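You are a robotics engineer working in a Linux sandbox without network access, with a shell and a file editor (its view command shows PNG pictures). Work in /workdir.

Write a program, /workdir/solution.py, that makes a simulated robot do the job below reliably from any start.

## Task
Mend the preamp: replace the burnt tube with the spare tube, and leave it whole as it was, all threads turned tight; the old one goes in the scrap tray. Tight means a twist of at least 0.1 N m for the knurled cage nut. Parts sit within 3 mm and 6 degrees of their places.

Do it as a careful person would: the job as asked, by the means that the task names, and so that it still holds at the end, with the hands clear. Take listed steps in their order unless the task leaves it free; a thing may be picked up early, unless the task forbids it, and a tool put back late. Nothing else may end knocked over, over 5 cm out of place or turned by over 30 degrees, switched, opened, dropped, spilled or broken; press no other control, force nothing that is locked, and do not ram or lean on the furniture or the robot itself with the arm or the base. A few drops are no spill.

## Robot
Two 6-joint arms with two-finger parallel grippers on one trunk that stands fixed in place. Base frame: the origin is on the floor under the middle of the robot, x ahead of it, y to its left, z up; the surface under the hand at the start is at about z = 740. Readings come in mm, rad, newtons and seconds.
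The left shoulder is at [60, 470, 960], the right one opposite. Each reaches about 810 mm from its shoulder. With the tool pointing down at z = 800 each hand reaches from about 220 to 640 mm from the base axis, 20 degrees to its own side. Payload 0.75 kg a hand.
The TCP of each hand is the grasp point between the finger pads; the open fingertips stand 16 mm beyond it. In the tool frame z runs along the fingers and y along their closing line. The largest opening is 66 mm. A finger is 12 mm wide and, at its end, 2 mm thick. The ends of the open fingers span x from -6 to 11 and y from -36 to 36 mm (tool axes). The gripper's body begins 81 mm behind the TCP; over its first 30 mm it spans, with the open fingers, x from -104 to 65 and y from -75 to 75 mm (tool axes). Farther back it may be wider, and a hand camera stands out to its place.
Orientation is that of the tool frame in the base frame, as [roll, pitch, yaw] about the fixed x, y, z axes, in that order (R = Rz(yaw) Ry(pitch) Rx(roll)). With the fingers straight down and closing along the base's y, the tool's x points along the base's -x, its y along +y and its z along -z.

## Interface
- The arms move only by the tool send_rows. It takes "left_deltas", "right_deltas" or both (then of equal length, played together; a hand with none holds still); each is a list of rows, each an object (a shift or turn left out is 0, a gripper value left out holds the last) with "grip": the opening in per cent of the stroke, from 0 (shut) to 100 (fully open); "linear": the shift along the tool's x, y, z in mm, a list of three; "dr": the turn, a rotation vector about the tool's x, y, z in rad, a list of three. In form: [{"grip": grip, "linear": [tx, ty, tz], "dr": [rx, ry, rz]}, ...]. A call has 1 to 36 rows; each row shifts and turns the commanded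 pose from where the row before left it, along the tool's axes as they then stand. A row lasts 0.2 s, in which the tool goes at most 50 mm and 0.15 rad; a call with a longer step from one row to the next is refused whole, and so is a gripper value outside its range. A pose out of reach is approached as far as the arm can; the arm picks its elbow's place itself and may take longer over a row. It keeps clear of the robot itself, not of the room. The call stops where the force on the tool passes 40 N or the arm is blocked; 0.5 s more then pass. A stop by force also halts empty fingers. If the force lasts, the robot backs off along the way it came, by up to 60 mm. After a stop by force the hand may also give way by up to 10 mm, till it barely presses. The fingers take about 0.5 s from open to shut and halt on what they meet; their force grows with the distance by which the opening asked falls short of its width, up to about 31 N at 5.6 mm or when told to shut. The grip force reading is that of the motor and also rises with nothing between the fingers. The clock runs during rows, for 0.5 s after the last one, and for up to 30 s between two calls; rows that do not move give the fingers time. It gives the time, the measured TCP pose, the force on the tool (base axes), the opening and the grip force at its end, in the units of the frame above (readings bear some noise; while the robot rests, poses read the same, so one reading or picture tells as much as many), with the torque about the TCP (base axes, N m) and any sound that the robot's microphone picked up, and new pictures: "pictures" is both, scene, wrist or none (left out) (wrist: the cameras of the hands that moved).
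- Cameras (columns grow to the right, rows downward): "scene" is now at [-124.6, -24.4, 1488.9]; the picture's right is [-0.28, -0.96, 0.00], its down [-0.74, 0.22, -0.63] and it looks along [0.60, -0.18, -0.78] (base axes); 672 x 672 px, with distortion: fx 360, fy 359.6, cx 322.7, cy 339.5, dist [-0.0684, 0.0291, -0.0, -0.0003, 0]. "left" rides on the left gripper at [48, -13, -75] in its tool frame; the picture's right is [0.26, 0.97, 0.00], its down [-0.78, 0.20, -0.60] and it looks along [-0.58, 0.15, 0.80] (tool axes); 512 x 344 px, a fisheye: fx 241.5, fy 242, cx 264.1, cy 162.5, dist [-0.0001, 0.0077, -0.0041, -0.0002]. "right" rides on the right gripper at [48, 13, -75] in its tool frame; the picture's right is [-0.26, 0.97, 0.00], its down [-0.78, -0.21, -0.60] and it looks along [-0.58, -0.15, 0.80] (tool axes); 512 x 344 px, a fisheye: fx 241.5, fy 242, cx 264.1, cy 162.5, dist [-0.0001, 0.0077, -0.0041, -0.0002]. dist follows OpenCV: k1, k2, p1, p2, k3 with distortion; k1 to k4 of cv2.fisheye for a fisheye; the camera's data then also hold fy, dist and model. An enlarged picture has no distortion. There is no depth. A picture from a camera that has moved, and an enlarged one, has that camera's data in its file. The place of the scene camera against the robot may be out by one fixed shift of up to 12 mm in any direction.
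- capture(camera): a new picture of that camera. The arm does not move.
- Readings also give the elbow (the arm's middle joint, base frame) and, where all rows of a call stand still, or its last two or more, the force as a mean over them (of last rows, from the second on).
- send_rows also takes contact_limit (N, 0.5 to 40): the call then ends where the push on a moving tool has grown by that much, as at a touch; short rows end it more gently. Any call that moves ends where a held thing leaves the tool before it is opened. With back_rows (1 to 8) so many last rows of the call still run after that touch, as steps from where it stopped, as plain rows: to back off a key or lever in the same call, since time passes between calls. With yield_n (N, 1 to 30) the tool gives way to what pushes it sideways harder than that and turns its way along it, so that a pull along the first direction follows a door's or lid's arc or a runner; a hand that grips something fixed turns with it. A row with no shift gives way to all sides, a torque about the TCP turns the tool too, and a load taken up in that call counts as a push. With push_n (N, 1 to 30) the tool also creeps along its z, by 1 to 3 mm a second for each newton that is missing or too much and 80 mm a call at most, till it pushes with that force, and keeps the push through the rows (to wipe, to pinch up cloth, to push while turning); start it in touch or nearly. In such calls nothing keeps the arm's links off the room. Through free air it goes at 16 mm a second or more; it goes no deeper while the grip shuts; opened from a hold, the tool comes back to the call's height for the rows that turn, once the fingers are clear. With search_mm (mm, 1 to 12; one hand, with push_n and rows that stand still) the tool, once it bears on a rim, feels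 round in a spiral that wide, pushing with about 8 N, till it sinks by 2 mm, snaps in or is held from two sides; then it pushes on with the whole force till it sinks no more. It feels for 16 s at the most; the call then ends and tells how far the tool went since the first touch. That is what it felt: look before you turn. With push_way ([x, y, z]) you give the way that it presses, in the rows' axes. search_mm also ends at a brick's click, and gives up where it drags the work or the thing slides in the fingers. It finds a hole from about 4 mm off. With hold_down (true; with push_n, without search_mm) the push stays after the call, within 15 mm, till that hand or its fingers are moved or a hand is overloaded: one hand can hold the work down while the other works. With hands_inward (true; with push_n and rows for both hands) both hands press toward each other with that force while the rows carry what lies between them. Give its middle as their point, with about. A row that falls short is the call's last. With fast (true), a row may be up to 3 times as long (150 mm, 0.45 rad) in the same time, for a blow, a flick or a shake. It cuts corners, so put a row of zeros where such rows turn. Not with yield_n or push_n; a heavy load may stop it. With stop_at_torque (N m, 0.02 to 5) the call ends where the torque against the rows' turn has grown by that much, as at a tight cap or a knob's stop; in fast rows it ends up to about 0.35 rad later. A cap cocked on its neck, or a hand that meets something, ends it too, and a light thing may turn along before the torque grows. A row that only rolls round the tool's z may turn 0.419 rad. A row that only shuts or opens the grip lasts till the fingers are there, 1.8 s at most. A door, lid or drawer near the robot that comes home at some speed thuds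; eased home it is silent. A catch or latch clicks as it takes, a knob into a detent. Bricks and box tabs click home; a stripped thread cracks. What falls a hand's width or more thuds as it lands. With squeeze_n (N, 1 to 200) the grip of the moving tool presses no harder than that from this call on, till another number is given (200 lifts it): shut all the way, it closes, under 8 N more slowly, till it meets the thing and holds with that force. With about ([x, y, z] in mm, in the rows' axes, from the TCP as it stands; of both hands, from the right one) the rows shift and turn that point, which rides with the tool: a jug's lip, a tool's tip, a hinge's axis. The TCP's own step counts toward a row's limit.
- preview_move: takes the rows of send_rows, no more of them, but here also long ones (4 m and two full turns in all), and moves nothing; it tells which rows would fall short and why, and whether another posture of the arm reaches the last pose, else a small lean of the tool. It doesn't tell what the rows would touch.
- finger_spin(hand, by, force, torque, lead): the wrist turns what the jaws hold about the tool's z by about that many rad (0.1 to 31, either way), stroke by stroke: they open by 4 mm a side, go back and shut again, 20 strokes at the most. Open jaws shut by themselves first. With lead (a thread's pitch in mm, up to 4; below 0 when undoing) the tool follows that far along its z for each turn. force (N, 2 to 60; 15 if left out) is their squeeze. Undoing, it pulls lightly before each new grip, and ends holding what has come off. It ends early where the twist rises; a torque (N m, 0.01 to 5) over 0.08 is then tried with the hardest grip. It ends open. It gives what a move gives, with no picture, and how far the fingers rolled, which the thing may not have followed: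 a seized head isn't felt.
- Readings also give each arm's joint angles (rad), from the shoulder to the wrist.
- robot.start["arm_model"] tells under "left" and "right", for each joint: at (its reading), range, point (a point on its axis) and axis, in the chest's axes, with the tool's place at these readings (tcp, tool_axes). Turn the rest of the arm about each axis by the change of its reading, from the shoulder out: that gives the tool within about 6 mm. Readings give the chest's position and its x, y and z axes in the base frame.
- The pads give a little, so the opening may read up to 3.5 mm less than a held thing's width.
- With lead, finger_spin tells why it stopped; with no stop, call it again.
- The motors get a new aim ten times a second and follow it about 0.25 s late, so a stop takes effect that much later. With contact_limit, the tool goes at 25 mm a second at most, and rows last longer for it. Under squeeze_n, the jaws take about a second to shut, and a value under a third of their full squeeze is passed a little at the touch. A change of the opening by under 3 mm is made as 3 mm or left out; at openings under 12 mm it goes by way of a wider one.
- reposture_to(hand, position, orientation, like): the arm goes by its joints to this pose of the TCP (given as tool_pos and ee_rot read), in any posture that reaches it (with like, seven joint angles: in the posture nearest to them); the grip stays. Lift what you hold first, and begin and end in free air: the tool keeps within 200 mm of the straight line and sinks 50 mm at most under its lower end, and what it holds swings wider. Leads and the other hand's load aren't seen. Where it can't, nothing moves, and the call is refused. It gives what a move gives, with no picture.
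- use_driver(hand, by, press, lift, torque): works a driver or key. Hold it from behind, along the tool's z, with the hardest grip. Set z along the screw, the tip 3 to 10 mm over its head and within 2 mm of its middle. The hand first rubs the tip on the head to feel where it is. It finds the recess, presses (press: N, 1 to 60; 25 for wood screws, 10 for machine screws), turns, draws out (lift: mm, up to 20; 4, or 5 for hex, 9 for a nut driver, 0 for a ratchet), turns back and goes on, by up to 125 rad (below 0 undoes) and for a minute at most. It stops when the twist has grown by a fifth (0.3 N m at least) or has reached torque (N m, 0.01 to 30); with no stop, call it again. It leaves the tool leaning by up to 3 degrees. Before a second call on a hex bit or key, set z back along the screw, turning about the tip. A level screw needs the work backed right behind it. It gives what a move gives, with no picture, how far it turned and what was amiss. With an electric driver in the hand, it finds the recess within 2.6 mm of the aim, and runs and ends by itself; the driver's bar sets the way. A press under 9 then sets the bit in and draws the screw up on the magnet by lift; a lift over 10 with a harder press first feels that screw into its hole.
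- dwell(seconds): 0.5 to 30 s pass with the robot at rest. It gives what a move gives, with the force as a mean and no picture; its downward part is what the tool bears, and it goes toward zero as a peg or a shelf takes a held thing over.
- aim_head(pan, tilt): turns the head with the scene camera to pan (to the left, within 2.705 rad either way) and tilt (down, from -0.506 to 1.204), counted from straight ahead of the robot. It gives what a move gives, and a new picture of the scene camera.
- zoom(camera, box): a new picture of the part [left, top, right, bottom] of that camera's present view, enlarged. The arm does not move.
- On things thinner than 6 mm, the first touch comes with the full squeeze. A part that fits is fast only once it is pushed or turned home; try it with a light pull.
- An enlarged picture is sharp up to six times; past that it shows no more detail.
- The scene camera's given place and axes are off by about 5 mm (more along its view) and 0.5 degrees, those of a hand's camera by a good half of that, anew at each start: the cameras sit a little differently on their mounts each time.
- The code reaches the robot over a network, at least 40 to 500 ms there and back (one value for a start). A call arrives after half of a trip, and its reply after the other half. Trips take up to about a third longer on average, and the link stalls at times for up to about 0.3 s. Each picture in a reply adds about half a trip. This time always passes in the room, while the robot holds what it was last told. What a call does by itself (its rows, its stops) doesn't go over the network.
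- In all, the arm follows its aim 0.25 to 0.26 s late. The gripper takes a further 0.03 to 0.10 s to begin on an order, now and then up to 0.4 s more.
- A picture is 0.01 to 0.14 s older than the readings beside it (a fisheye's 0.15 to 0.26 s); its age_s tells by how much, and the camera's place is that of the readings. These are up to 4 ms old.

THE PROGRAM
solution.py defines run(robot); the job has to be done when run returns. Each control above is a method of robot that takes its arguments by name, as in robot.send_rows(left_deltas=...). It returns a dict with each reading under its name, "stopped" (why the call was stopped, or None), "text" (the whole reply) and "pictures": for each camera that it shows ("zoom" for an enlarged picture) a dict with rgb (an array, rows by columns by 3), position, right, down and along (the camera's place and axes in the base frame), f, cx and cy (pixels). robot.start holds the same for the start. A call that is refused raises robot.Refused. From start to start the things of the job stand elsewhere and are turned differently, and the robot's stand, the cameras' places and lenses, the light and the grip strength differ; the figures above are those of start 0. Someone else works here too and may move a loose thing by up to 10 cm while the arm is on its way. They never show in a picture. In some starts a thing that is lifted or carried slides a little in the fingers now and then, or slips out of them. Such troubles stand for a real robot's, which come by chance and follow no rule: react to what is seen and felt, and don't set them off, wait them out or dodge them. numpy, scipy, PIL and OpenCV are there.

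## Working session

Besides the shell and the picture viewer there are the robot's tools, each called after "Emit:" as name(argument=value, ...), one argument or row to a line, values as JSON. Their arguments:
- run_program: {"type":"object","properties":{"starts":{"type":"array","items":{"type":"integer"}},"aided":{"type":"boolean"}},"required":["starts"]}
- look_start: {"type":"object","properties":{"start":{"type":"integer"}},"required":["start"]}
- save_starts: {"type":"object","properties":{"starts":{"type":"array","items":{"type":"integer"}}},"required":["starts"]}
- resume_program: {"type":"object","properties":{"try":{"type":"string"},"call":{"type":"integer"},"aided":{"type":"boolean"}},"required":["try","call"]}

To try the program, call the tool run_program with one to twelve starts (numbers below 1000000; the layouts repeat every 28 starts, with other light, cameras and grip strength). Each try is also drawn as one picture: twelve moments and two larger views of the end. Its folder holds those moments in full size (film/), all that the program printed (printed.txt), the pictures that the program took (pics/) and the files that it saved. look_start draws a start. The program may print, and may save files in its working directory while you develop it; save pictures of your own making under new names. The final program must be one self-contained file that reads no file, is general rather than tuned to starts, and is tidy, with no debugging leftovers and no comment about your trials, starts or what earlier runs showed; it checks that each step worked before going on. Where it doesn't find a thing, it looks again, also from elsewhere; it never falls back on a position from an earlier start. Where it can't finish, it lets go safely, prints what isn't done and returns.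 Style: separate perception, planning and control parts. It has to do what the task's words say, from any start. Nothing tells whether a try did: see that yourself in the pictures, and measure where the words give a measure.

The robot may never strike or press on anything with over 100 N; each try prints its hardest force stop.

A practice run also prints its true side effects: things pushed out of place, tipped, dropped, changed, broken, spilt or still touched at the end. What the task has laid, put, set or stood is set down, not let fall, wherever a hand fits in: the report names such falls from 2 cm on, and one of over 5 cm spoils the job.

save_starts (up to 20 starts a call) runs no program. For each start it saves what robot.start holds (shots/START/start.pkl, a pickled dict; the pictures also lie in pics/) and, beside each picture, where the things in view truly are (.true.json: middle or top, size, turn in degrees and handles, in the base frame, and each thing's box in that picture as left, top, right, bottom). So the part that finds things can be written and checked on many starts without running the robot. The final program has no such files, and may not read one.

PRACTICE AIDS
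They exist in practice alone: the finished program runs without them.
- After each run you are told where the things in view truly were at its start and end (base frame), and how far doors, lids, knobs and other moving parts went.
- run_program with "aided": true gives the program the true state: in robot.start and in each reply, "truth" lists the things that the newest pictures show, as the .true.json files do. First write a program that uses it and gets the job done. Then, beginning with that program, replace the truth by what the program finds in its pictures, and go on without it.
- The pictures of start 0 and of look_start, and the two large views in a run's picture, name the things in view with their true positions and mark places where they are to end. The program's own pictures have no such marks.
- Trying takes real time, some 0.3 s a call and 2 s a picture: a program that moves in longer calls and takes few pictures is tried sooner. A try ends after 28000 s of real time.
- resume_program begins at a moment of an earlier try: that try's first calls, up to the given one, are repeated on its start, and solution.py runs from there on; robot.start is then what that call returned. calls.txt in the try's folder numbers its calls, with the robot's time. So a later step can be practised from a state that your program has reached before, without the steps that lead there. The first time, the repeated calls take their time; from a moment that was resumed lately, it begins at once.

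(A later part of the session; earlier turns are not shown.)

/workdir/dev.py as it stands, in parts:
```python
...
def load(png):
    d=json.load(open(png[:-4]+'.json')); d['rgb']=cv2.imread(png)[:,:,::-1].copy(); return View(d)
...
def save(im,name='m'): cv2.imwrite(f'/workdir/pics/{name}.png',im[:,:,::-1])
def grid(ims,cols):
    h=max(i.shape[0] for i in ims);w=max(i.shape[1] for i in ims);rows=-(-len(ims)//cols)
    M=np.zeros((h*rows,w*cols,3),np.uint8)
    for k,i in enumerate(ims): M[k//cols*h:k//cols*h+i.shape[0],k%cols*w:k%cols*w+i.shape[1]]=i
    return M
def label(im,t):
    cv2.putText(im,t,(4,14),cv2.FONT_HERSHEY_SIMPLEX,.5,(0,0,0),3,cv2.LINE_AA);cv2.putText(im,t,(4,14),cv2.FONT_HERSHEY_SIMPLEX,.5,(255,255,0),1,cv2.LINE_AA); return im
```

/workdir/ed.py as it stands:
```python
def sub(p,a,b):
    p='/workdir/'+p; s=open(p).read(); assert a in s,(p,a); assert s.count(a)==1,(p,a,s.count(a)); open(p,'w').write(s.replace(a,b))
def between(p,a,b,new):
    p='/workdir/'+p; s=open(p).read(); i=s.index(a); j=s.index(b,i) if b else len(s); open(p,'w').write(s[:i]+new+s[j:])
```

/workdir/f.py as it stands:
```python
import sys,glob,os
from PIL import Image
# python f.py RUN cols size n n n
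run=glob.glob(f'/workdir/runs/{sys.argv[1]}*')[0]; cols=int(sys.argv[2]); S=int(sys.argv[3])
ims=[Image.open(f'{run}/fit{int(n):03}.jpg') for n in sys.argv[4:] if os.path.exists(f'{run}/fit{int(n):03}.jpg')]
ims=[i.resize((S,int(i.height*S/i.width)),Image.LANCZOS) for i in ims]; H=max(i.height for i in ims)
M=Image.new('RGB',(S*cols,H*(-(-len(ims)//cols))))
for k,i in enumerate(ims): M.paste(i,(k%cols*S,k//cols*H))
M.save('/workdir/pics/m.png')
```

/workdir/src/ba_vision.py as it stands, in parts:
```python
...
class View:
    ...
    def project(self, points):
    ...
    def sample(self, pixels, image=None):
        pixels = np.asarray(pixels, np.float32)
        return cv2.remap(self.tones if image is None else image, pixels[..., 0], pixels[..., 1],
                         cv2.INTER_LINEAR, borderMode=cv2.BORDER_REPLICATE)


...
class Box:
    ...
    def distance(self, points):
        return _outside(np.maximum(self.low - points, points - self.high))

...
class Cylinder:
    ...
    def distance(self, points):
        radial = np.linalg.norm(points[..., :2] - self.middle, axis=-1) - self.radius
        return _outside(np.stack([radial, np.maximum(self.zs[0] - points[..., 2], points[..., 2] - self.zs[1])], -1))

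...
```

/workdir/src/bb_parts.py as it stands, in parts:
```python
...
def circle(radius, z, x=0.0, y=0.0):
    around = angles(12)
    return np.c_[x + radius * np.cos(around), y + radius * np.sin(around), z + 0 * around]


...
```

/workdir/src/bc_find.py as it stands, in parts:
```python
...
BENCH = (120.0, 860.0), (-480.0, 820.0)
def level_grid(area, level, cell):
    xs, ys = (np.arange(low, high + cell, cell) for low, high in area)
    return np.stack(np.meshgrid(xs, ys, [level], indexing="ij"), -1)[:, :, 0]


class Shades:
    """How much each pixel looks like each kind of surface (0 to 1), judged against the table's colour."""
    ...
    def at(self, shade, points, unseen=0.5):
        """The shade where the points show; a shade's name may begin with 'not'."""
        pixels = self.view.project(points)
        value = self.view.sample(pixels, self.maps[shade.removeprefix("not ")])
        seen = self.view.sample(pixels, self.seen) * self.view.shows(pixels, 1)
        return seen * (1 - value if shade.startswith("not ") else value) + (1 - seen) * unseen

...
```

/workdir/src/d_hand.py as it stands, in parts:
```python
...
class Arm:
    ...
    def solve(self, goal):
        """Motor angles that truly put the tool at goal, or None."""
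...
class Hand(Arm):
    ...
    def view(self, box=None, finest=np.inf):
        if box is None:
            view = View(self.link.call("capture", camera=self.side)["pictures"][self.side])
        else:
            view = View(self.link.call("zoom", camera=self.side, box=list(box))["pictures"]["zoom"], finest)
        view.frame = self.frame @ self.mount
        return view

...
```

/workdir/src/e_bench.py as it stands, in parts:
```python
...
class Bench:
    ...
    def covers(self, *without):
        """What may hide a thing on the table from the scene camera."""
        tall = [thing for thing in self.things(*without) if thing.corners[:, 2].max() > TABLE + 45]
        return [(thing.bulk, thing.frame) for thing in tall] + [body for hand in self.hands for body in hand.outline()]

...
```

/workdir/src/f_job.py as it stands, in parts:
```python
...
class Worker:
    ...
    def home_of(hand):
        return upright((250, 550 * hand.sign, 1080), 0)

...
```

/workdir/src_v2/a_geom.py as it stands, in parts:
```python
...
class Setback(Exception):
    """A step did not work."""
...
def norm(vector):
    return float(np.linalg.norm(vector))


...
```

View /workdir/runs/033_start2/film.png

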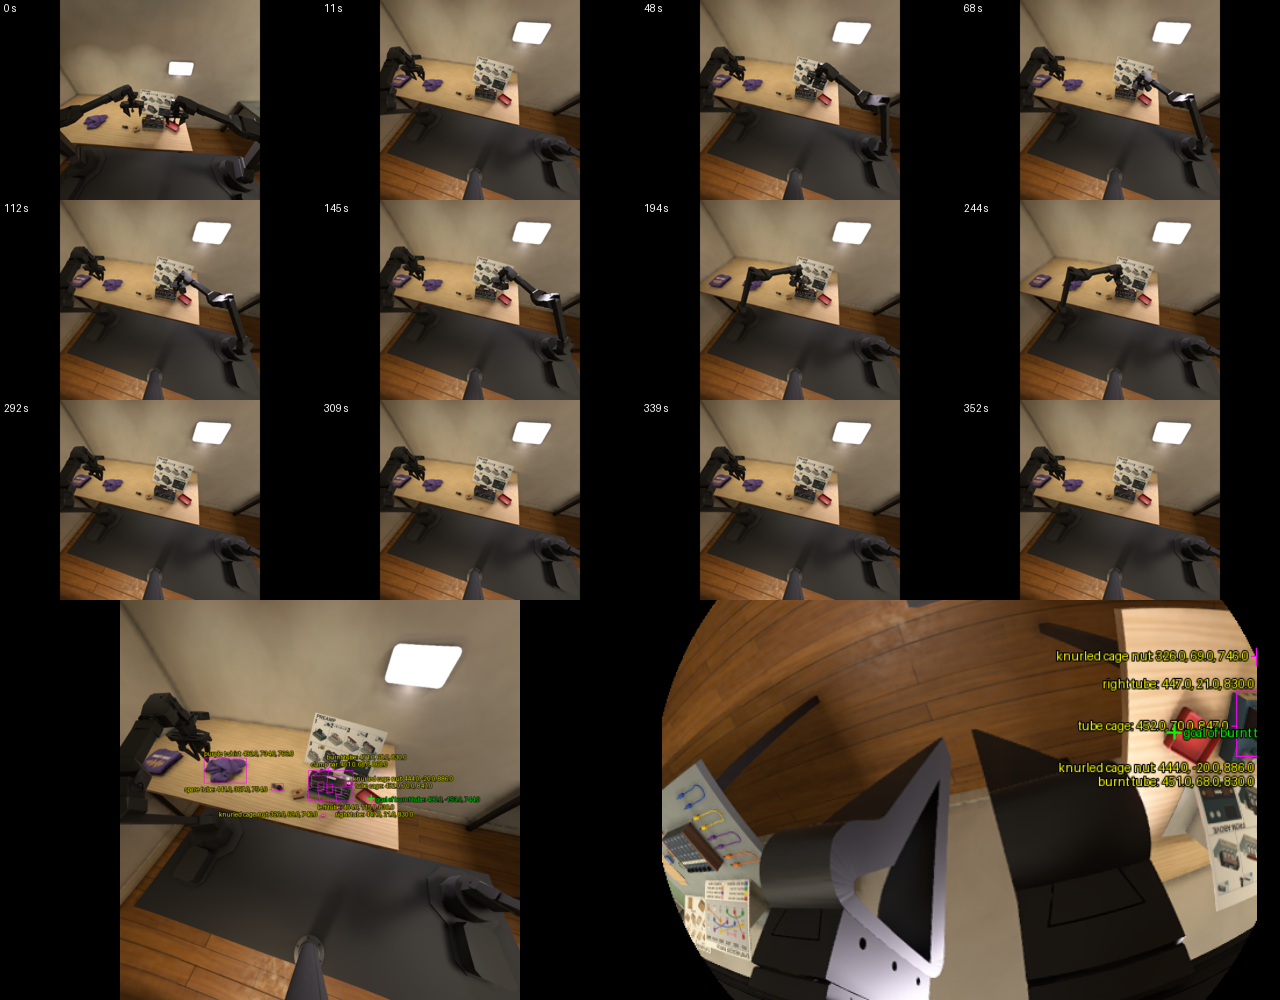

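```bash
cd /workdir && awk '/--- 5/,0' o.txt | grep -v -E "===== recover|fit#|measure_seat" | cut -c1-150; awk '/===== fasten right/{f=1} f' runs/033_start5/printed.txt | head -40 | cut -c1-200
```

```text
--- 5
===== orient
===== remove right nut
   #112 send_rows: None ['heard: thud, thud']
===== remove left nut
===== remove cage
  #183 t319 plan_carry cage l 1.4: [403.  70. 891.] lean 20 az 90 camup e1.4 r0.3 -> [384. 525. 840.] lean 20 az 30 camup e1.9 r0.1
===== remove clamp bar
  #207 t357 plan_carry clamp bar l 1.1: [403.  70. 879.] lean 20 az 90 camup e1.4 r0.3 -> [444. 406. 756.] lean 20 az 30 camup e1.7 r0.2
===== scrap
  #234 t396 plan_carry tube r 1.4: [402.  59. 851.] lean 30 az -105 camup e1.1 r0.2 -> [ 411. -177.  774.] lean 48 az -71 camdn e1.7 r1.0
   #244 send_rows: None ['heard: pop']
===== fit spare tube
  #260 t444 plan_carry spare tube l 6.2: [283. 200. 761.] lean 15 az 177 camdn e2.2 r-0.5 -> [395.  65. 844.] lean 80 az -180 camup e1.7 r-1.7
  #260 t444 plan_carry spare tube l 7.7: [284. 199. 761.] lean 9 az -144 camdn e2.1 r-0.3 -> [584. 571. 761.] lean 3 az -120 camdn e1.2 r-0.0
  #281 t488 plan_carry spare tube l 2.6: [585. 574. 762.] lean 23 az -120 camdn e1.4 r-0.5 -> [395.  65. 838.] lean 70 az -180 camup e1.7 r-1.6
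   #312 send_rows: None ['heard: snap']
  #313 t536 press_home True [-0.5 -0.4 -0.5] [ 0.4  0.  -0.5]
===== fit clamp bar
  #321 t540 plan_carry clamp bar l 0.1: [446. 405. 756.] lean 20 az 30 camup e1.7 r0.2 -> [403.  71. 879.] lean 20 az 90 camup e1.4 r0.3
  #353 t590 press_home True [-0.3  0.6  0.9] [-0.4 -0.2  0.1]
===== fit cage
  #361 t596 plan_carry cage l 0.1: [385. 524. 840.] lean 20 az 30 camup e1.9 r0.1 -> [404.  70. 891.] lean 20 az 90 camup e1.4 r0.3
  #398 t649 press_home True [-0.7 -0.3 -0.5] [-0.5  0.2  0.2]
===== fasten left nut
  #406 t654 plan_carry left nut l 0.6: [501. 345. 756.] lean 0 az -180 camdn e1.6 r-0.0 -> [290. 195. 756.] lean 0 az -180 camdn e2.1 r-0.0
===== fasten right nut
  #507 t829 plan_carry right nut r 0.9: [ 502. -310.  756.] lean 0 az -180 camdn e1.5 r-0.1 -> [290. -43. 756.] lean 0 az -180 camdn e1.5 r-0.1
Setback while trying to screw the right nut tight: the right nut is not where it was.
===== fasten right nut
Setback while trying to screw the right nut tight: the right nut was not found.
===== fasten right nut
Setback while trying to screw the right nut tight: the right nut was not found.
===== fasten right nut
Setback while trying to screw the right nut tight: the right nut was not found.
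===== leave
--- 6
===== orient
Setback while trying to find the things on the bench: the spare tube was not found.
===== remove right nut
===== remove left nut
===== remove cage
  #271 t466 plan_carry cage l 3.5: [461. -37. 889.] lean 40 az 90 camup e1.0 r0.6 -> [616. 379. 838.] lean 40 az 120 camup e1.4 r0.8
===== remove clamp bar
  #296 t510 plan_carry clamp bar l 2.3: [461. -37. 877.] lean 40 az 90 camup e1.1 r0.6 -> [320. 277. 754.] lean 40 az -90 camup e1.8 r-0.5
===== scrap
  #327 t561 plan_carry tube r 1.1: [460. -50. 851.] lean 30 az -90 camup e1.3 r0.4 -> [ 430. -259.  774.] lean 48 az -85 camdn e1.9 r1.1
   #338 send_rows: None ['heard: pop']
===== fit spare tube
  #371 t639 plan_carry spare tube r 2.8: [292. -66. 761.] lean 23 az -156 camdn e1.8 r-0.7 -> [452. -43. 845.] lean 70 az 179 camup e1.5 r-1.7
   #399 send_rows: stopped in row 3 (right hand): it sank and bears again, or is held from two sides; the commanded pose is now the measured one ['the
  #399 t691 feel_in open 24.4 pos [452.1  -43.02 846.17]
   #402 send_rows: None ['heard: snap']
  #403 t697 press_home True [ 0.3  0.4 -0.6] [-0.3 -0.   0.7]
===== fit clamp bar
  #408 t702 plan_carry clamp bar l 1.4: [321. 276. 754.] lean 40 az -90 camup e1.8 r-0.5 -> [460. -36. 877.] lean 40 az 89 camup e1.1 r0.6
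  #440 t759 press_home False [-1.   0.7  4.3] [-0.8  0.2  0. ]
   #451 send_rows: stopped in row 3 (left hand): it sank and bears again, or is held from two sides; the commanded pose is now the measured one ['the 
  #451 t778 feel_in open 23.0 pos [461.28 -36.   887.96]
  #458 t785 press_home False [ 1.4 -0.4 10.6] [ 5.3 -1.1 -0.3]
   #468 send_rows: stopped in row 3 (left hand): it sank and bears again, or is held from two sides; the commanded pose is now the measured one ['the 
  #468 t805 feel_in open 23.0 pos [459.93 -34.42 876.67]
  #475 t812 press_home True [ 0.2 -0.8  0. ] [-0.7 -0.6  0.2]
===== fit cage
  #480 t818 plan_carry cage l 2.3: [617. 378. 838.] lean 40 az 120 camup e1.4 r0.8 -> [461. -36. 889.] lean 40 az 90 camup e1.0 r0.6
   #512 send_rows: stopped in row 3 (left hand): it sank and bears again, or is held from two sides; the commanded pose is now the measured one ['the 
  #512 t871 feel_in open 13.6 pos [459.02 -36.68 888.54]
  #519 t878 press_home True [ 1.1 -0.6  2.2] [-0.2 -0.6  0. ]
===== fasten left nut
  #524 t884 plan_carry left nut l 0.6: [320.  76. 756.] lean 0 az -180 camdn e1.6 r-0.0 -> [380. 135. 756.] lean 0 az -180 camdn e1.6 r-0.0
   #571 send_rows: stopped in row 5 (left hand): the torque grew by the amount asked; the commanded pose is now the measured one []
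===== fasten right nut
  #635 t1089 plan_carry right nut r 0.5: [ 292. -130.  756.] lean 0 az -180 camdn e1.8 r-0.1 -> [320. -72. 756.] lean 0 az -180 camdn e1.5 r-0.1
===== leave
--- 7
===== orient
===== remove right nut
===== remove left nut
===== remove cage
  #165 t269 plan_carry cage l 1.6: [404.  13. 890.] lean 30 az 90 camup e1.3 r0.5 -> [416. 492. 839.] lean 30 az -0 camup e1.6 r-0.0
===== remove clamp bar
  #187 t304 plan_carry clamp bar l 1.1: [403.  12. 879.] lean 20 az 90 camup e1.2 r0.3 -> [444. 341. 756.] lean 20 az -30 camup e1.5 r-0.1
===== scrap
  #213 t340 plan_carry tube r 1.3: [403.   0. 851.] lean 30 az -90 camup e1.3 r0.6 -> [ 410. -240.  774.] lean 48 az -79 camdn e1.9 r1.2
   #225 send_rows: None ['heard: pop']
===== fit spare tube
  #241 t381 plan_carry spare tube l 3.6: [324. 114. 758.] lean 33 az 85 camup e2.0 r1.2 -> [398.   7. 851.] lean 60 az 180 camdn e1.4 r-1.3
  #241 t381 plan_carry spare tube l 8.2: [324. 114. 758.] lean 33 az 85 camup e2.0 r1.2 -> [602. 363. 758.] lean 33 az -150 camup e1.5 r-0.8
   #268 send_rows: stopped in row 3 (left hand): it sank and bears again, or is held from two sides; the commanded pose is now the measured one ['the 
  #268 t430 feel_in open 24.7 pos [400.26   6.6  851.15]
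   #271 send_rows: None ['heard: snap']
  #272 t435 press_home True [ 1.5 -0.  -1.4] [ 0.3  0.4 -0.6]
===== fit clamp bar
  #277 t438 plan_carry clamp bar l 0.3: [443. 340. 756.] lean 20 az -30 camup e1.5 r-0.1 -> [403.  12. 879.] lean 20 az 90 camup e1.2 r0.3
  #309 t479 press_home True [-0.7  0.9  1.3] [-0.4 -0.3 -0. ]
===== fit cage
  #314 t483 plan_carry cage l 0.4: [416. 490. 839.] lean 30 az 0 camup e1.6 r-0.0 -> [404.  13. 890.] lean 30 az 90 camup e1.3 r0.5
   #341 send_rows: stopped in row 3 (left hand): it sank and bears again, or is held from two sides; the commanded pose is now the measured one ['the 
  #341 t526 feel_in open 13.5 pos [403.8   11.48 890.2 ]
  #348 t531 press_home True [ 1.4 -1.3  1.2] [-0.3 -0.3  0.2]
===== fasten left nut
  #353 t535 plan_carry left nut l 0.6: [471. 224. 756.] lean 0 az -180 camdn e1.5 r-0.0 -> [290. 136. 756.] lean 0 az -180 camdn e1.9 r-0.0
===== fasten right nut
  #438 t674 plan_carry right nut r 1.1: [ 291. -102.  756.] lean 0 az -180 camdn e1.7 r0.1 -> [ 500. -370.  756.] lean 0 az -180 camdn e1.6 r0.1
===== leave
===== fasten right nut
CHECKPOINT 503 call 503 t 827.9
   fit#506 search n=57 s=0.17 [ 5.8 -5.8  0. ] [-0.  0.  0.]
   fit#507 search n=56 s=0.06 [-0.2 -2.3  0. ] [ 0. -0.  0.]
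  #507 t829 search right nut False [right nut: est-true [  97.8 -463.2 -135. ] tilt 0.0/0 yaw 29.8/-1.0 true [407.0, 148.0, 881.0]]
  #507 t829 plan_carry right nut r 0.9: [ 502. -310.  756.] lean 0 az -180 camdn e1.5 r-0.1 -> [290. -43. 756.] lean 0 az -180 camdn e1.5 r-0.1
  #509 t836 go left [ 250.  550. 1080.] miss [ 0.7  1.3 -0.6] [0.3 0.4 0.4] q [-0.36 -0.49  1.97  0.    1.66 -0.44]
  #510 t840 go right [ 502. -310.  811.] miss [1.4 2.2 1.9] [-0.  -0.1  0.4] q [ 0.36  0.61  1.53 -0.06  1.01 -0.  ]
   fit#512 locate n=91 s=0.15 [ 4.5 -4.9  0.3] [ 0.1  0.  -0. ]
   fit#512 locate n=83 s=0.09 [0.9 2.8 0.4] [ 0.  0. -0.]
   fit#512 register n=91 s=0.16 [ 0.1 -0.  -0. ] [ 0.  0. -0.]
  #512 t841 locate False [right nut: est-true [  97.8 -463.2 -135. ] tilt 0.0/0 yaw 29.8/-1.0 true [407.0, 148.0, 881.0]]
Setback while trying to screw the right nut tight: the right nut is not where it was.
===== recover
CHECKPOINT 512 call 512 t 841.2
  #513 t846 go right [ 250. -550. 1080.] miss [-1.3 -0.3 -2.9] [ 0.4  0.2 -0.3] q [-0.37 -0.47  1.96 -0.06  1.67 -0.48]
   fit#517 find_preamp n=993 s=0.74 [-0.1 -2.6 -0.5] [-0.2 -0.1 -0.1]
  #517 t848 find_preamp True [403.93  65.18 740.  ] yaw -0.06 offset [-3.6   5.18  0.  ] fix [-7.  -3.3  9.7] [ 0.2 -0.5 -0. ]
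===== fasten right nut
CHECKPOINT 517 call 517 t 848.2
   fit#519 search n=59 s=0.08 [-1.9 -2.1  0. ] [ 0. -0. -0.]
   fit#520 search n=57 s=0.16 [ 7.  -7.4  0. ] [ 0. -0. -0.]
   fit#521 search n=56 s=0.07 [ 0.7 -1.6  0. ] [0. 0. 0.]
  #521 t848 search right nut False 
  #523 t857 go right [ 549. -335.  969.] miss [-1.2 -0.1  2.3] [ 0.1 -0.2 -0.2] q [0.12 0.53 1.19 0.39 1.42 1.51]
  #525 t858 search right nut False 
  #527 t862 go right [ 425. -321.  969.] miss [-0.5  0.3  0.1] [-0.1  0.2  0.3] q [0.22 0.31 1.52 0.31 1.57 0.85]
   fit#530 search n=47 s=0.03 [-0.3 -5.3  0. ] [ 0. -0. -0.]
  #530 t863 search right nut False 
  #532 t868 go right [ 478. -148.  944.] miss [-0.7 -0.6 -0.5] [-0.1 -0.2  0.1] q [ 0.64  0.37  1.52  0.04  0.84 -0.3 ]
  #534 t870 search right nut False 
  #536 t873 go right [368. -78. 979.] miss [-0.9  1.3  0.9] [-0.3  0.1 -0.2] q [ 0.91  0.51  1.11 -0.06  1.53  0.02]
  #538 t874 search right nut False 
  #540 t877 go right [ 261. -215.  969.] miss [ 2.5 -3.5 -1.4] [-0.4  0.1  0.1] q [ 0.89  0.22  1.65 -0.02  1.71 -0.  ]
   fit#543 search n=0 s=0.00 [0. 0. 0.] [0. 0. 0.]
   fit#544 search n=54 s=0.04 [-6.5 -0.5 -0. ] [0. 0. 0.]
  #544 t878 search right nut False 
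  #546 t882 go right [188. -78. 979.] miss [0.5 1.1 0.2] [ 0.1 -0.   0.2] q [ 1.26  0.2   1.59 -0.06  1.37  0.37]
  #548 t884 search right nut False 
  #550 t890 go right [ 250. -550. 1080.] miss [-1.  -1.9 -1.4] [ 0.5  0.1 -0.4] q [-0.36 -0.47  1.97 -0.06  1.67 -0.47]
```

```bash
cd /workdir && grep -n -B14 -A8 "thud, thud" runs/033_start5/printed.txt | cut -c1-200; ls runs/033_start5/fit1[01]*.jpg; python f.py 033_start5 3 420 $(ls runs/033_start5/fit1[01]*.jpg | sed 's/.*fit//;s/.jpg//' | head -3)
```

```text
63-  #96 t164 roll -5.59 -> -2.80 open 29.0 T 0.01 pos [404.69 -23.69 890.84]
64-  #99 t167 settle [-0.  -0.2  0.8] [-0.7  0.3 -0. ]
65-  #100 t169 clasp open 18.5 sq 30.0 [right nut: est-true [-0.8  0.1  0.3] tilt 0.0/0 yaw 0.2/25.0 true [408.0, -28.0, 886.0]]
66-  #101 t172 roll 5.60 -> 2.79 open 18.2 T 0.01 pos [402.07 -23.06 895.05]
67-  #102 t174 press [0. 0. 4.] -> 12.2 open 18.2 F [ 6.5  9.  -4.3]
68-  #103 t175 glide True miss [-0.6 -0.3  0.2] [ 0.3 -0.3  0. ] F [ 2.   1.8 -7.9]
69-   fit#105 fitted n=50 s=0.66 [ 0.4  0.4 -2.3] [ 1.5 -3.  -0.1]
70-  #105 t177 measure_hold True open 18.2 [right nut: est-true [-1.1  0.5 -2. ] tilt 4.9/3 yaw -153.4/-11.0 true [411.0, -26.0, 925.0]]
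71-  #107 t185 go right [ 500. -311.  801.] miss [-2.3 -0.9 -1.8] [-0.   0.1 -0. ] q [ 0.35  0.59  1.59 -0.04  0.91 -0.28]
72-   fit#109 fitted n=54 s=0.61 [-0.9 -0.4 -1. ] [ 0.  -0.8  0. ]
73-      wide n=54 s=0.66 [-0.2 -0.1 -2.1] [ 1.5 -2.8  0. ]
74-  #109 t186 measure_hold True open 18.2 [right nut: est-true [2.  0.3 0.7] tilt 1.0/2 yaw 29.9/173.0 true [503.0, -316.0, 791.0]]
75-  #110 t189 glide True miss [-0.8 -0.3 -0.5] [-0.3  0.5  0.1] F [-10.6  -2.9   5.1]
76-  #111 t190 glide True miss [-1.1 -0.6 -2.6] [-0.2  0.3  0.2] F [-18.8  -6.6  10.4]
77:   #112 send_rows: None ['heard: thud, thud']
78-  #113 t194 glide True miss [0.2 0.  2. ] [ 0.1 -0.2 -0.1] F [ 0.   0.3 -8.7]
79-===== remove left nut
80-CHECKPOINT 113 call 113 t 193.5
81-  #115 t198 go right [ 250. -550. 1080.] miss [ 1.1  1.  -3.1] [ 0.2  0.5 -0.3] q [-0.39 -0.49  1.97 -0.05  1.68 -0.49]
82-  #116 t205 go left [402. 154. 947.] miss [-0.8  0.1  1.9] [ 0.2 -0.3 -0.3] q [ 0.75  0.44  1.34  0.    1.37 -2.8 ]
83-   fit#118 register n=480 s=0.83 [ 0.7 -0.1  0.3] [-0.2 -0.   0.1]
84-  #119 t208 glide True miss [1.1 0.6 0.2] [ 0.4 -0.1  0.1] F [ 3.5 -2.9  6.3]
85-   fit#121 register n=380 s=0.84 [-0.3  0.   0.3] [ 0.  -0.1 -0. ]
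runs/033_start5/fit105.jpg
runs/033_start5/fit109.jpg
runs/033_start5/fit118.jpg
```

```bash
cd /workdir && ls runs/033_start5/pics | sed -n 1,200p | grep -E "^1[01]" | head -20; cat f.py
```

```text
import sys,glob,os
from PIL import Image
# python f.py RUN cols size n n n
run=glob.glob(f'/workdir/runs/{sys.argv[1]}*')[0]; cols=int(sys.argv[2]); S=int(sys.argv[3])
ims=[Image.open(f'{run}/fit{int(n):03}.jpg') for n in sys.argv[4:] if os.path.exists(f'{run}/fit{int(n):03}.jpg')]
ims=[i.resize((S,int(i.height*S/i.width)),Image.LANCZOS) for i in ims]; H=max(i.height for i in ims)
M=Image.new('RGB',(S*cols,H*(-(-len(ims)//cols))))
for k,i in enumerate(ims): M.paste(i,(k%cols*S,k//cols*H))
M.save('/workdir/pics/m.png')
```

```bash
cd /workdir && ls runs/033_start5/pics | head -70 | tr '\n' ' '; ls runs/033_start5/pics | wc -l; python - <<'E'
from dev import *
n,w,off=pickle.load(open('runs/033_start5/ck_113.pkl','rb')) if False else (0,0,0)
E
cat > t17.py <<'E'
from devrun import *
import __main__
n,w,off=pickle.load(open('runs/033_start5/ck_113.pkl','rb'))
b=w.bench; v=b.wide; im=v.rgb.copy()
g=b.free.grid; px=v.project(g.reshape(-1,3)); ok=(b.free.room.reshape(-1)>0)
im=cv2.resize(im,None,fx=2,fy=2)
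im2=im.copy()
for p in px[ok][::3]: cv2.circle(im2,tuple(((p+.5)*2).astype(int)),1,(0,255,0),-1)
p=v.project(b.nuts[0].middle); cv2.circle(im2,tuple(((p+.5)*2).astype(int)),6,(255,0,0),2);cv2.circle(im,tuple(((p+.5)*2).astype(int)),6,(255,0,0),1)
print(b.nuts[0].middle,b.free.distance(b.nuts[0].middle))
save(np.vstack([im[330:800,300:1344],im2[330:800,300:1344]]))
E
python t17.py
```

```text
000_left.json 000_left.png 000_right.json 000_right.png 000_scene.json 000_scene.png 001_left.json 001_left.png 002_right.json 002_right.png 006_scene.json 006_scene.png 008_scene.json 008_scene.png 009_zoom.json 009_zoom.png 010_scene.json 010_scene.png 011_scene.json 011_scene.png 012_zoom.json 012_zoom.png 013_zoom.json 013_zoom.png 014_zoom.json 014_zoom.png 019_zoom.json 019_zoom.png 023_zoom.json 023_zoom.png 026_left.json 026_left.png 030_left.json 030_left.png 037_zoom.json 037_zoom.png 040_zoom.json 040_zoom.png 044_right.json 044_right.png 048_right.json 048_right.png 053_right.json 053_right.png 056_right.json 056_right.png 128_zoom.json 128_zoom.png 129_scene.json 129_scene.png 132_zoom.json 132_zoom.png 143_left.json 143_left.png 146_left.json 146_left.png 196_zoom.json 196_zoom.png 197_scene.json 197_scene.png 198_zoom.json 198_zoom.png 199_zoom.json 199_zoom.png 200_zoom.json 200_zoom.png 201_zoom.json 201_zoom.png 204_zoom.json 204_zoom.png 362
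[ 501.17 -310.06  746.  ] 60.0
```

View /workdir/pics/m.png

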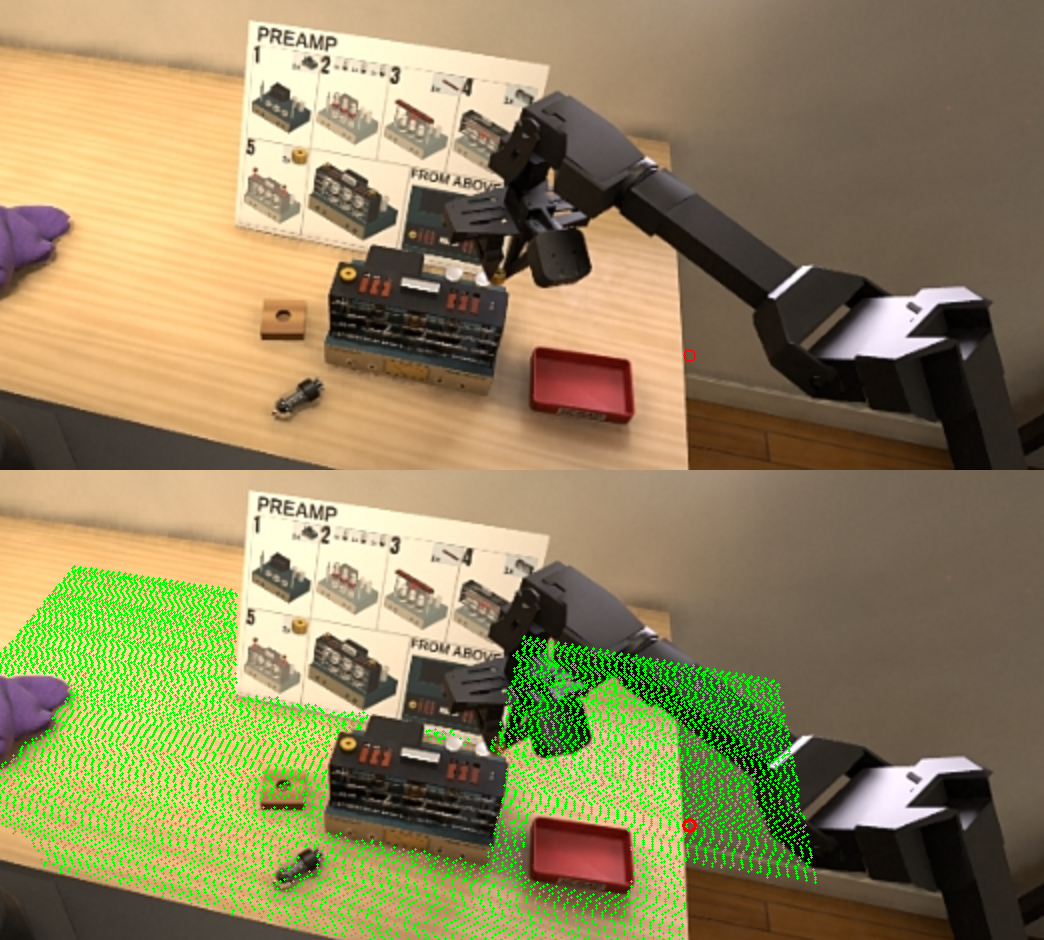

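```bash
cd /workdir && cat > t18.py <<'E'
from devrun import *
def top_of(shades,grid):
    light = cv2.GaussianBlur(np.log(shades.view.sample(shades.view.project(grid)) + 0.05), (0, 0), 1)
    step = np.linalg.norm(np.gradient(light, axis=(0, 1)), axis=(0, 3))
    even = ((shades.at("wood", grid, unseen=0) > 0.5) & (step < 0.03)).astype(np.uint8)
    _, labels, stats, _ = cv2.connectedComponentsWithStats(cv2.erode(even, np.ones((3, 3))), connectivity=4)
    largest = labels == 1 + stats[1:, cv2.CC_STAT_AREA].argmax()
    hull=cv2.fillConvexPoly(np.zeros_like(even), cv2.convexHull(cv2.findNonZero(largest.astype(np.uint8))), 1)
    return step,largest,hull
ims=[]
for run in sorted(glob.glob('runs/03[13]_*')):
    ck=sorted(glob.glob(run+'/ck_*.pkl'))[1]
    n,w,off=pickle.load(open(ck,'rb')); b=w.bench
    pics=sorted(glob.glob(run+'/pics/*_scene.png'))
    v=load([p for p in pics if int(os.path.basename(p)[:3])>=10][0]); v.frame=b.scene_fix@v.frame
    for h in w.hands: h.joints=h.solve(w.home_of(h))
    sh=Shades(v,b.covers()); g=b.free.grid
    step,largest,hull=top_of(sh,g)
    plan=v.sample(v.project(g),v.rgb).copy()
    o=plan.copy(); o[largest]=o[largest]*.6+np.array([0,100,0]); e=cv2.morphologyEx(hull,cv2.MORPH_GRADIENT,np.ones((2,2)))>0; o[e]=(255,0,0)
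    s=np.clip(step*255/.1,0,255).astype(np.uint8)[...,None].repeat(3,2)
    ims+=[label(o[::-1,::-1].copy(),run[-6:]),s[::-1,::-1]]
save(grid(ims,4))
E
python t18.py
```

```text
(no output)
```

View /workdir/pics/m.png

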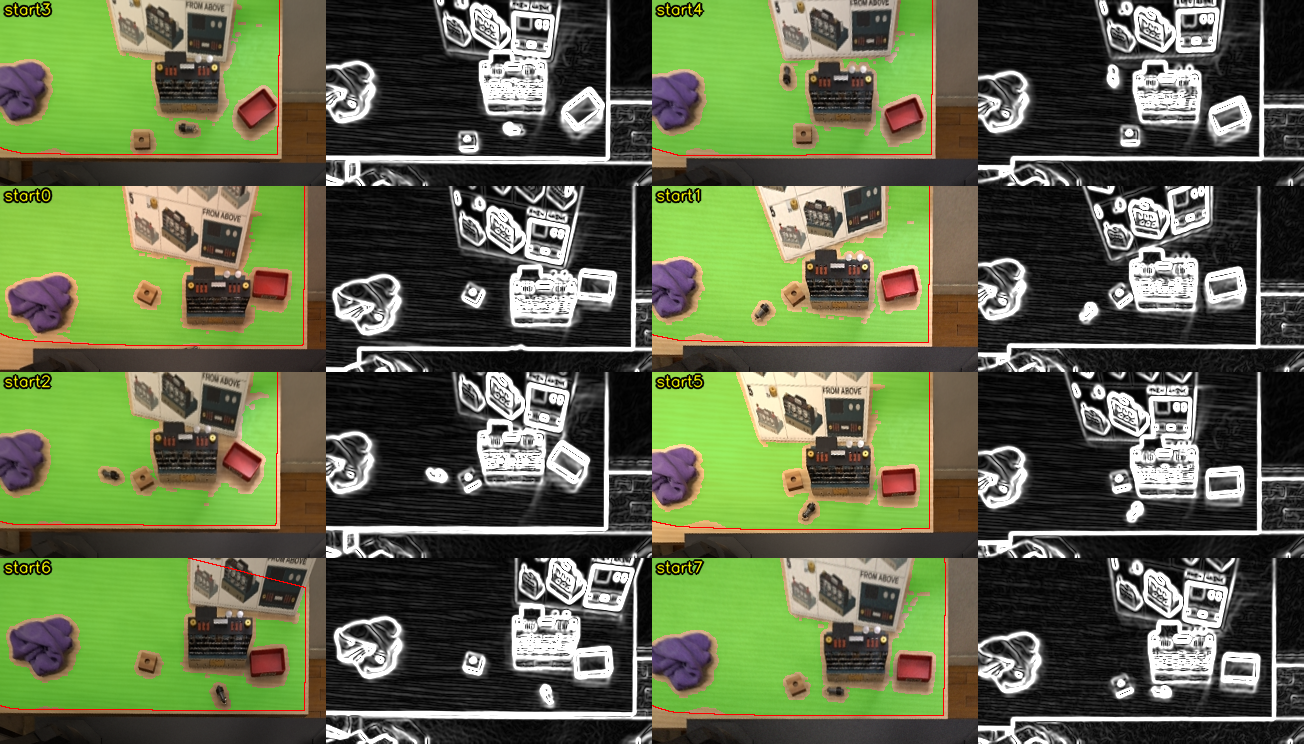

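```bash
cd /workdir && python - <<'E'
from ed import *
between('src/bc_find.py','class FreeTable:','    def distance(self, points):\n        cells','''class FreeTable:
    """How far each point of the table is from its rim and from anything that is not bare wood."""

    CELL = 4.0

    def __init__(self):
        self.grid = level_grid(BENCH, TABLE, self.CELL)
        self.top, self.bare, self.room = np.zeros((3, *self.grid.shape[:2]), np.float32)

    def find_top(self, shades):
        """The table's top spans the largest patch of wood that no edge runs through."""
        light = cv2.GaussianBlur(np.log(shades.view.sample(shades.view.project(self.grid)) + 0.05), (0, 0), 1)
        step = np.linalg.norm(np.gradient(light, axis=(0, 1)), axis=(0, 3))
        even = ((shades.at("wood", self.grid, unseen=0) > 0.5) & (step < 0.03)).astype(np.uint8)
        _, labels, stats, _ = cv2.connectedComponentsWithStats(cv2.erode(even, np.ones((3, 3))), connectivity=4)
        if len(stats) < 2:
            raise Setback("the table does not show")
        largest = cv2.findNonZero((labels == 1 + stats[1:, cv2.CC_STAT_AREA].argmax()).astype(np.uint8))
        self.top = cv2.fillConvexPoly(np.zeros_like(even), cv2.convexHull(largest), 1)

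    def update(self, shades):
        if not self.top.any():
            self.find_top(shades)
        self.bare = shades.at("wood", self.grid, unseen=self.bare) * self.top
        bare = cv2.morphologyEx((self.bare > 0.5).astype(np.uint8), cv2.MORPH_CLOSE, np.ones((2, 2), np.uint8))
        bare[[0, -1], :], bare[:, [0, -1]] = 0, 0
        self.room = cv2.distanceTransform(bare, cv2.DIST_L2, 5) * self.CELL

''')
E
grep -n -E "search|Setback|=====" runs/033_start6/printed.txt | head -70 | cut -c1-150 | awk 'NR<14 || /True|=====|Setback/'; grep -n -E "search|locate|Setback|=====" runs/033_start0/printed.txt | cut -c1-190 | awk '/True|=====|Setback|locate/' | head -30
```

```text
1:===== orient
8:   fit#11 search n=152 s=0.64 [ 0.1 -2.5  0. ] [-0.  -0.  -1.4]
9:  #11 t12 search scrap tray True 
10:   fit#12 search n=160 s=0.91 [-1.2 -3.3 -0. ] [ 0. -0. -3.]
11:  #12 t12 search tube stand True 
12:   fit#13 search n=95 s=0.29 [-2.3 -1.2 -0. ] [ 0.  -0.   7.1]
13:   fit#14 search n=96 s=0.36 [-2.4  2.2 -0. ] [ 0.  -0.   0.6]
14:   fit#15 search n=76 s=0.13 [-3.  -3.3 -0. ] [ 0.   0.  -4.9]
15:   fit#16 search n=71 s=0.09 [2.4 0.6 0. ] [ 0.  -0.   0.4]
16:  #16 t12 search spare tube False 
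32:   fit#45 search n=96 s=0.38 [-2.2  2.7 -0. ] [ 0.  -0.  -5.8]
33:   fit#46 search n=95 s=0.39 [-3.2  2.6 -0. ] [ 0.  -0.  -5.1]
34:   fit#47 search n=74 s=0.15 [0.7 0.8 0. ] [ 0.  -0.  -2.1]
84:Setback while trying to find the things on the bench: the spare tube was not found.
85:===== recover
90:===== remove right nut
146:===== remove left nut
200:===== remove cage
224:===== remove clamp bar
1:===== orient
9:  #11 t11 search scrap tray True 
11:  #12 t11 search tube stand True 
45:  #60 t69 search spare tube True [spare tube: est-true [ 1.4 -0.9 -0.4] tilt 92.5/91 yaw -72.4/8.0 true [206.0, 57.0, 754.0]]
46:===== remove right nut
96:===== remove left nut
147:===== remove cage
167:===== remove clamp bar
188:===== scrap
211:   fit#237 locate n=81 s=0.82 [ 3.2 -3.1 -0.2] [-0.1  0.1  0.5]
212:   fit#237 locate n=81 s=0.82 [-0.8 -3.1 -0.2] [-0.1  0.1  0.5]
214:  #237 t391 locate True [scrap tray: est-true [ 0.3 -3.1  0. ] tilt 0.0/0 yaw 84.6/-96.0 true [463.0, -255.0, 753.0]]
219:===== fit spare tube
225:   fit#249 locate n=101 s=0.40 [-1.6 -0.6 -1. ] [ 0.1  0.  -0.6]
226:   fit#249 locate n=101 s=0.39 [ 4.4 -4.5 -1.1] [ 0.   0.  -4.5]
228:  #249 t418 locate False [spare tube: est-true [ 1.4 -0.9 -0.4] tilt 92.5/91 yaw -72.4/8.0 true [206.0, 57.0, 754.0]]
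229:Setback while trying to fit the spare tube: the spare tube is not where it was.
230:===== recover
235:===== fit spare tube
280:Setback while trying to fit the spare tube: the spare tube was not found.
281:===== recover
286:===== fit spare tube
331:Setback while trying to fit the spare tube: the spare tube was not found.
332:===== recover
337:===== fit spare tube
383:Setback while trying to fit the spare tube: the spare tube was not found.
384:===== leave
```

```bash
cd /workdir && cp runs/033_start0/fit249.jpg runs/033_start6/fit900.jpg; cp runs/033_start0/fit060.jpg runs/033_start6/fit901.jpg; grep -E "fit#.* search" runs/033_start0/printed.txt | awk '{split($4,a,"="); if(a[2]>0.3) print}' | head -20 | cut -c1-90;  grep -B2 -E "search spare tube True" runs/033_start6/printed.txt | cut -c1-150; python f.py 033_start6 3 420 13 14 45 900 901 46
```

```text
   fit#11 search n=125 s=0.91 [1.3 0.3 0. ] [-0.  -0.   0.1]
   fit#12 search n=162 s=0.93 [ 4.   3.3 -0. ] [-0.  -0.   3.4]
   fit#60 search n=111 s=0.54 [-1.2 -4.7 -0. ] [ 0.   0.  -6.4]
   fit#282 search n=59 s=0.32 [-0.6 -6.9  0. ] [ 0.   0.  -3.1]
   fit#328 search n=111 s=0.32 [-2.8  2.9 -0. ] [ 0.   0.  -5.9]
   fit#331 search n=113 s=0.35 [-3.5  4.6 -0. ] [-0.  -0.  -6.9]
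   fit#338 search n=111 s=0.35 [-2.4 -0.5 -0. ] [-0.  -0.  -5.5]
   fit#395 search n=108 s=0.44 [-3.   2.9 -0. ] [ 0.   0.  -3.4]
   fit#401 search n=110 s=0.36 [-2.1 -0.6 -0. ] [-0.  -0.  -5.4]
   fit#410 search n=53 s=0.31 [ 0.6 -1.4 -0. ] [0.  0.  4.5]
  #368 t638 go right [211. -78. 976.] miss [-1.9  0.9 -1.5] [-0.1  0.   0.1] q [ 1.24  0.25  1.52 -0.09  1.37 -0.4 ]
   fit#371 search n=99 s=0.46 [-3.6  1.  -0. ] [ 0.  -0.  -5.8]
  #371 t639 search spare tube True [spare tube: est-true [ 2.3  5.3 -0.4] tilt 92.5/93 yaw -155.8/-73.0 true [301.0, -60.0, 754.0]]
```

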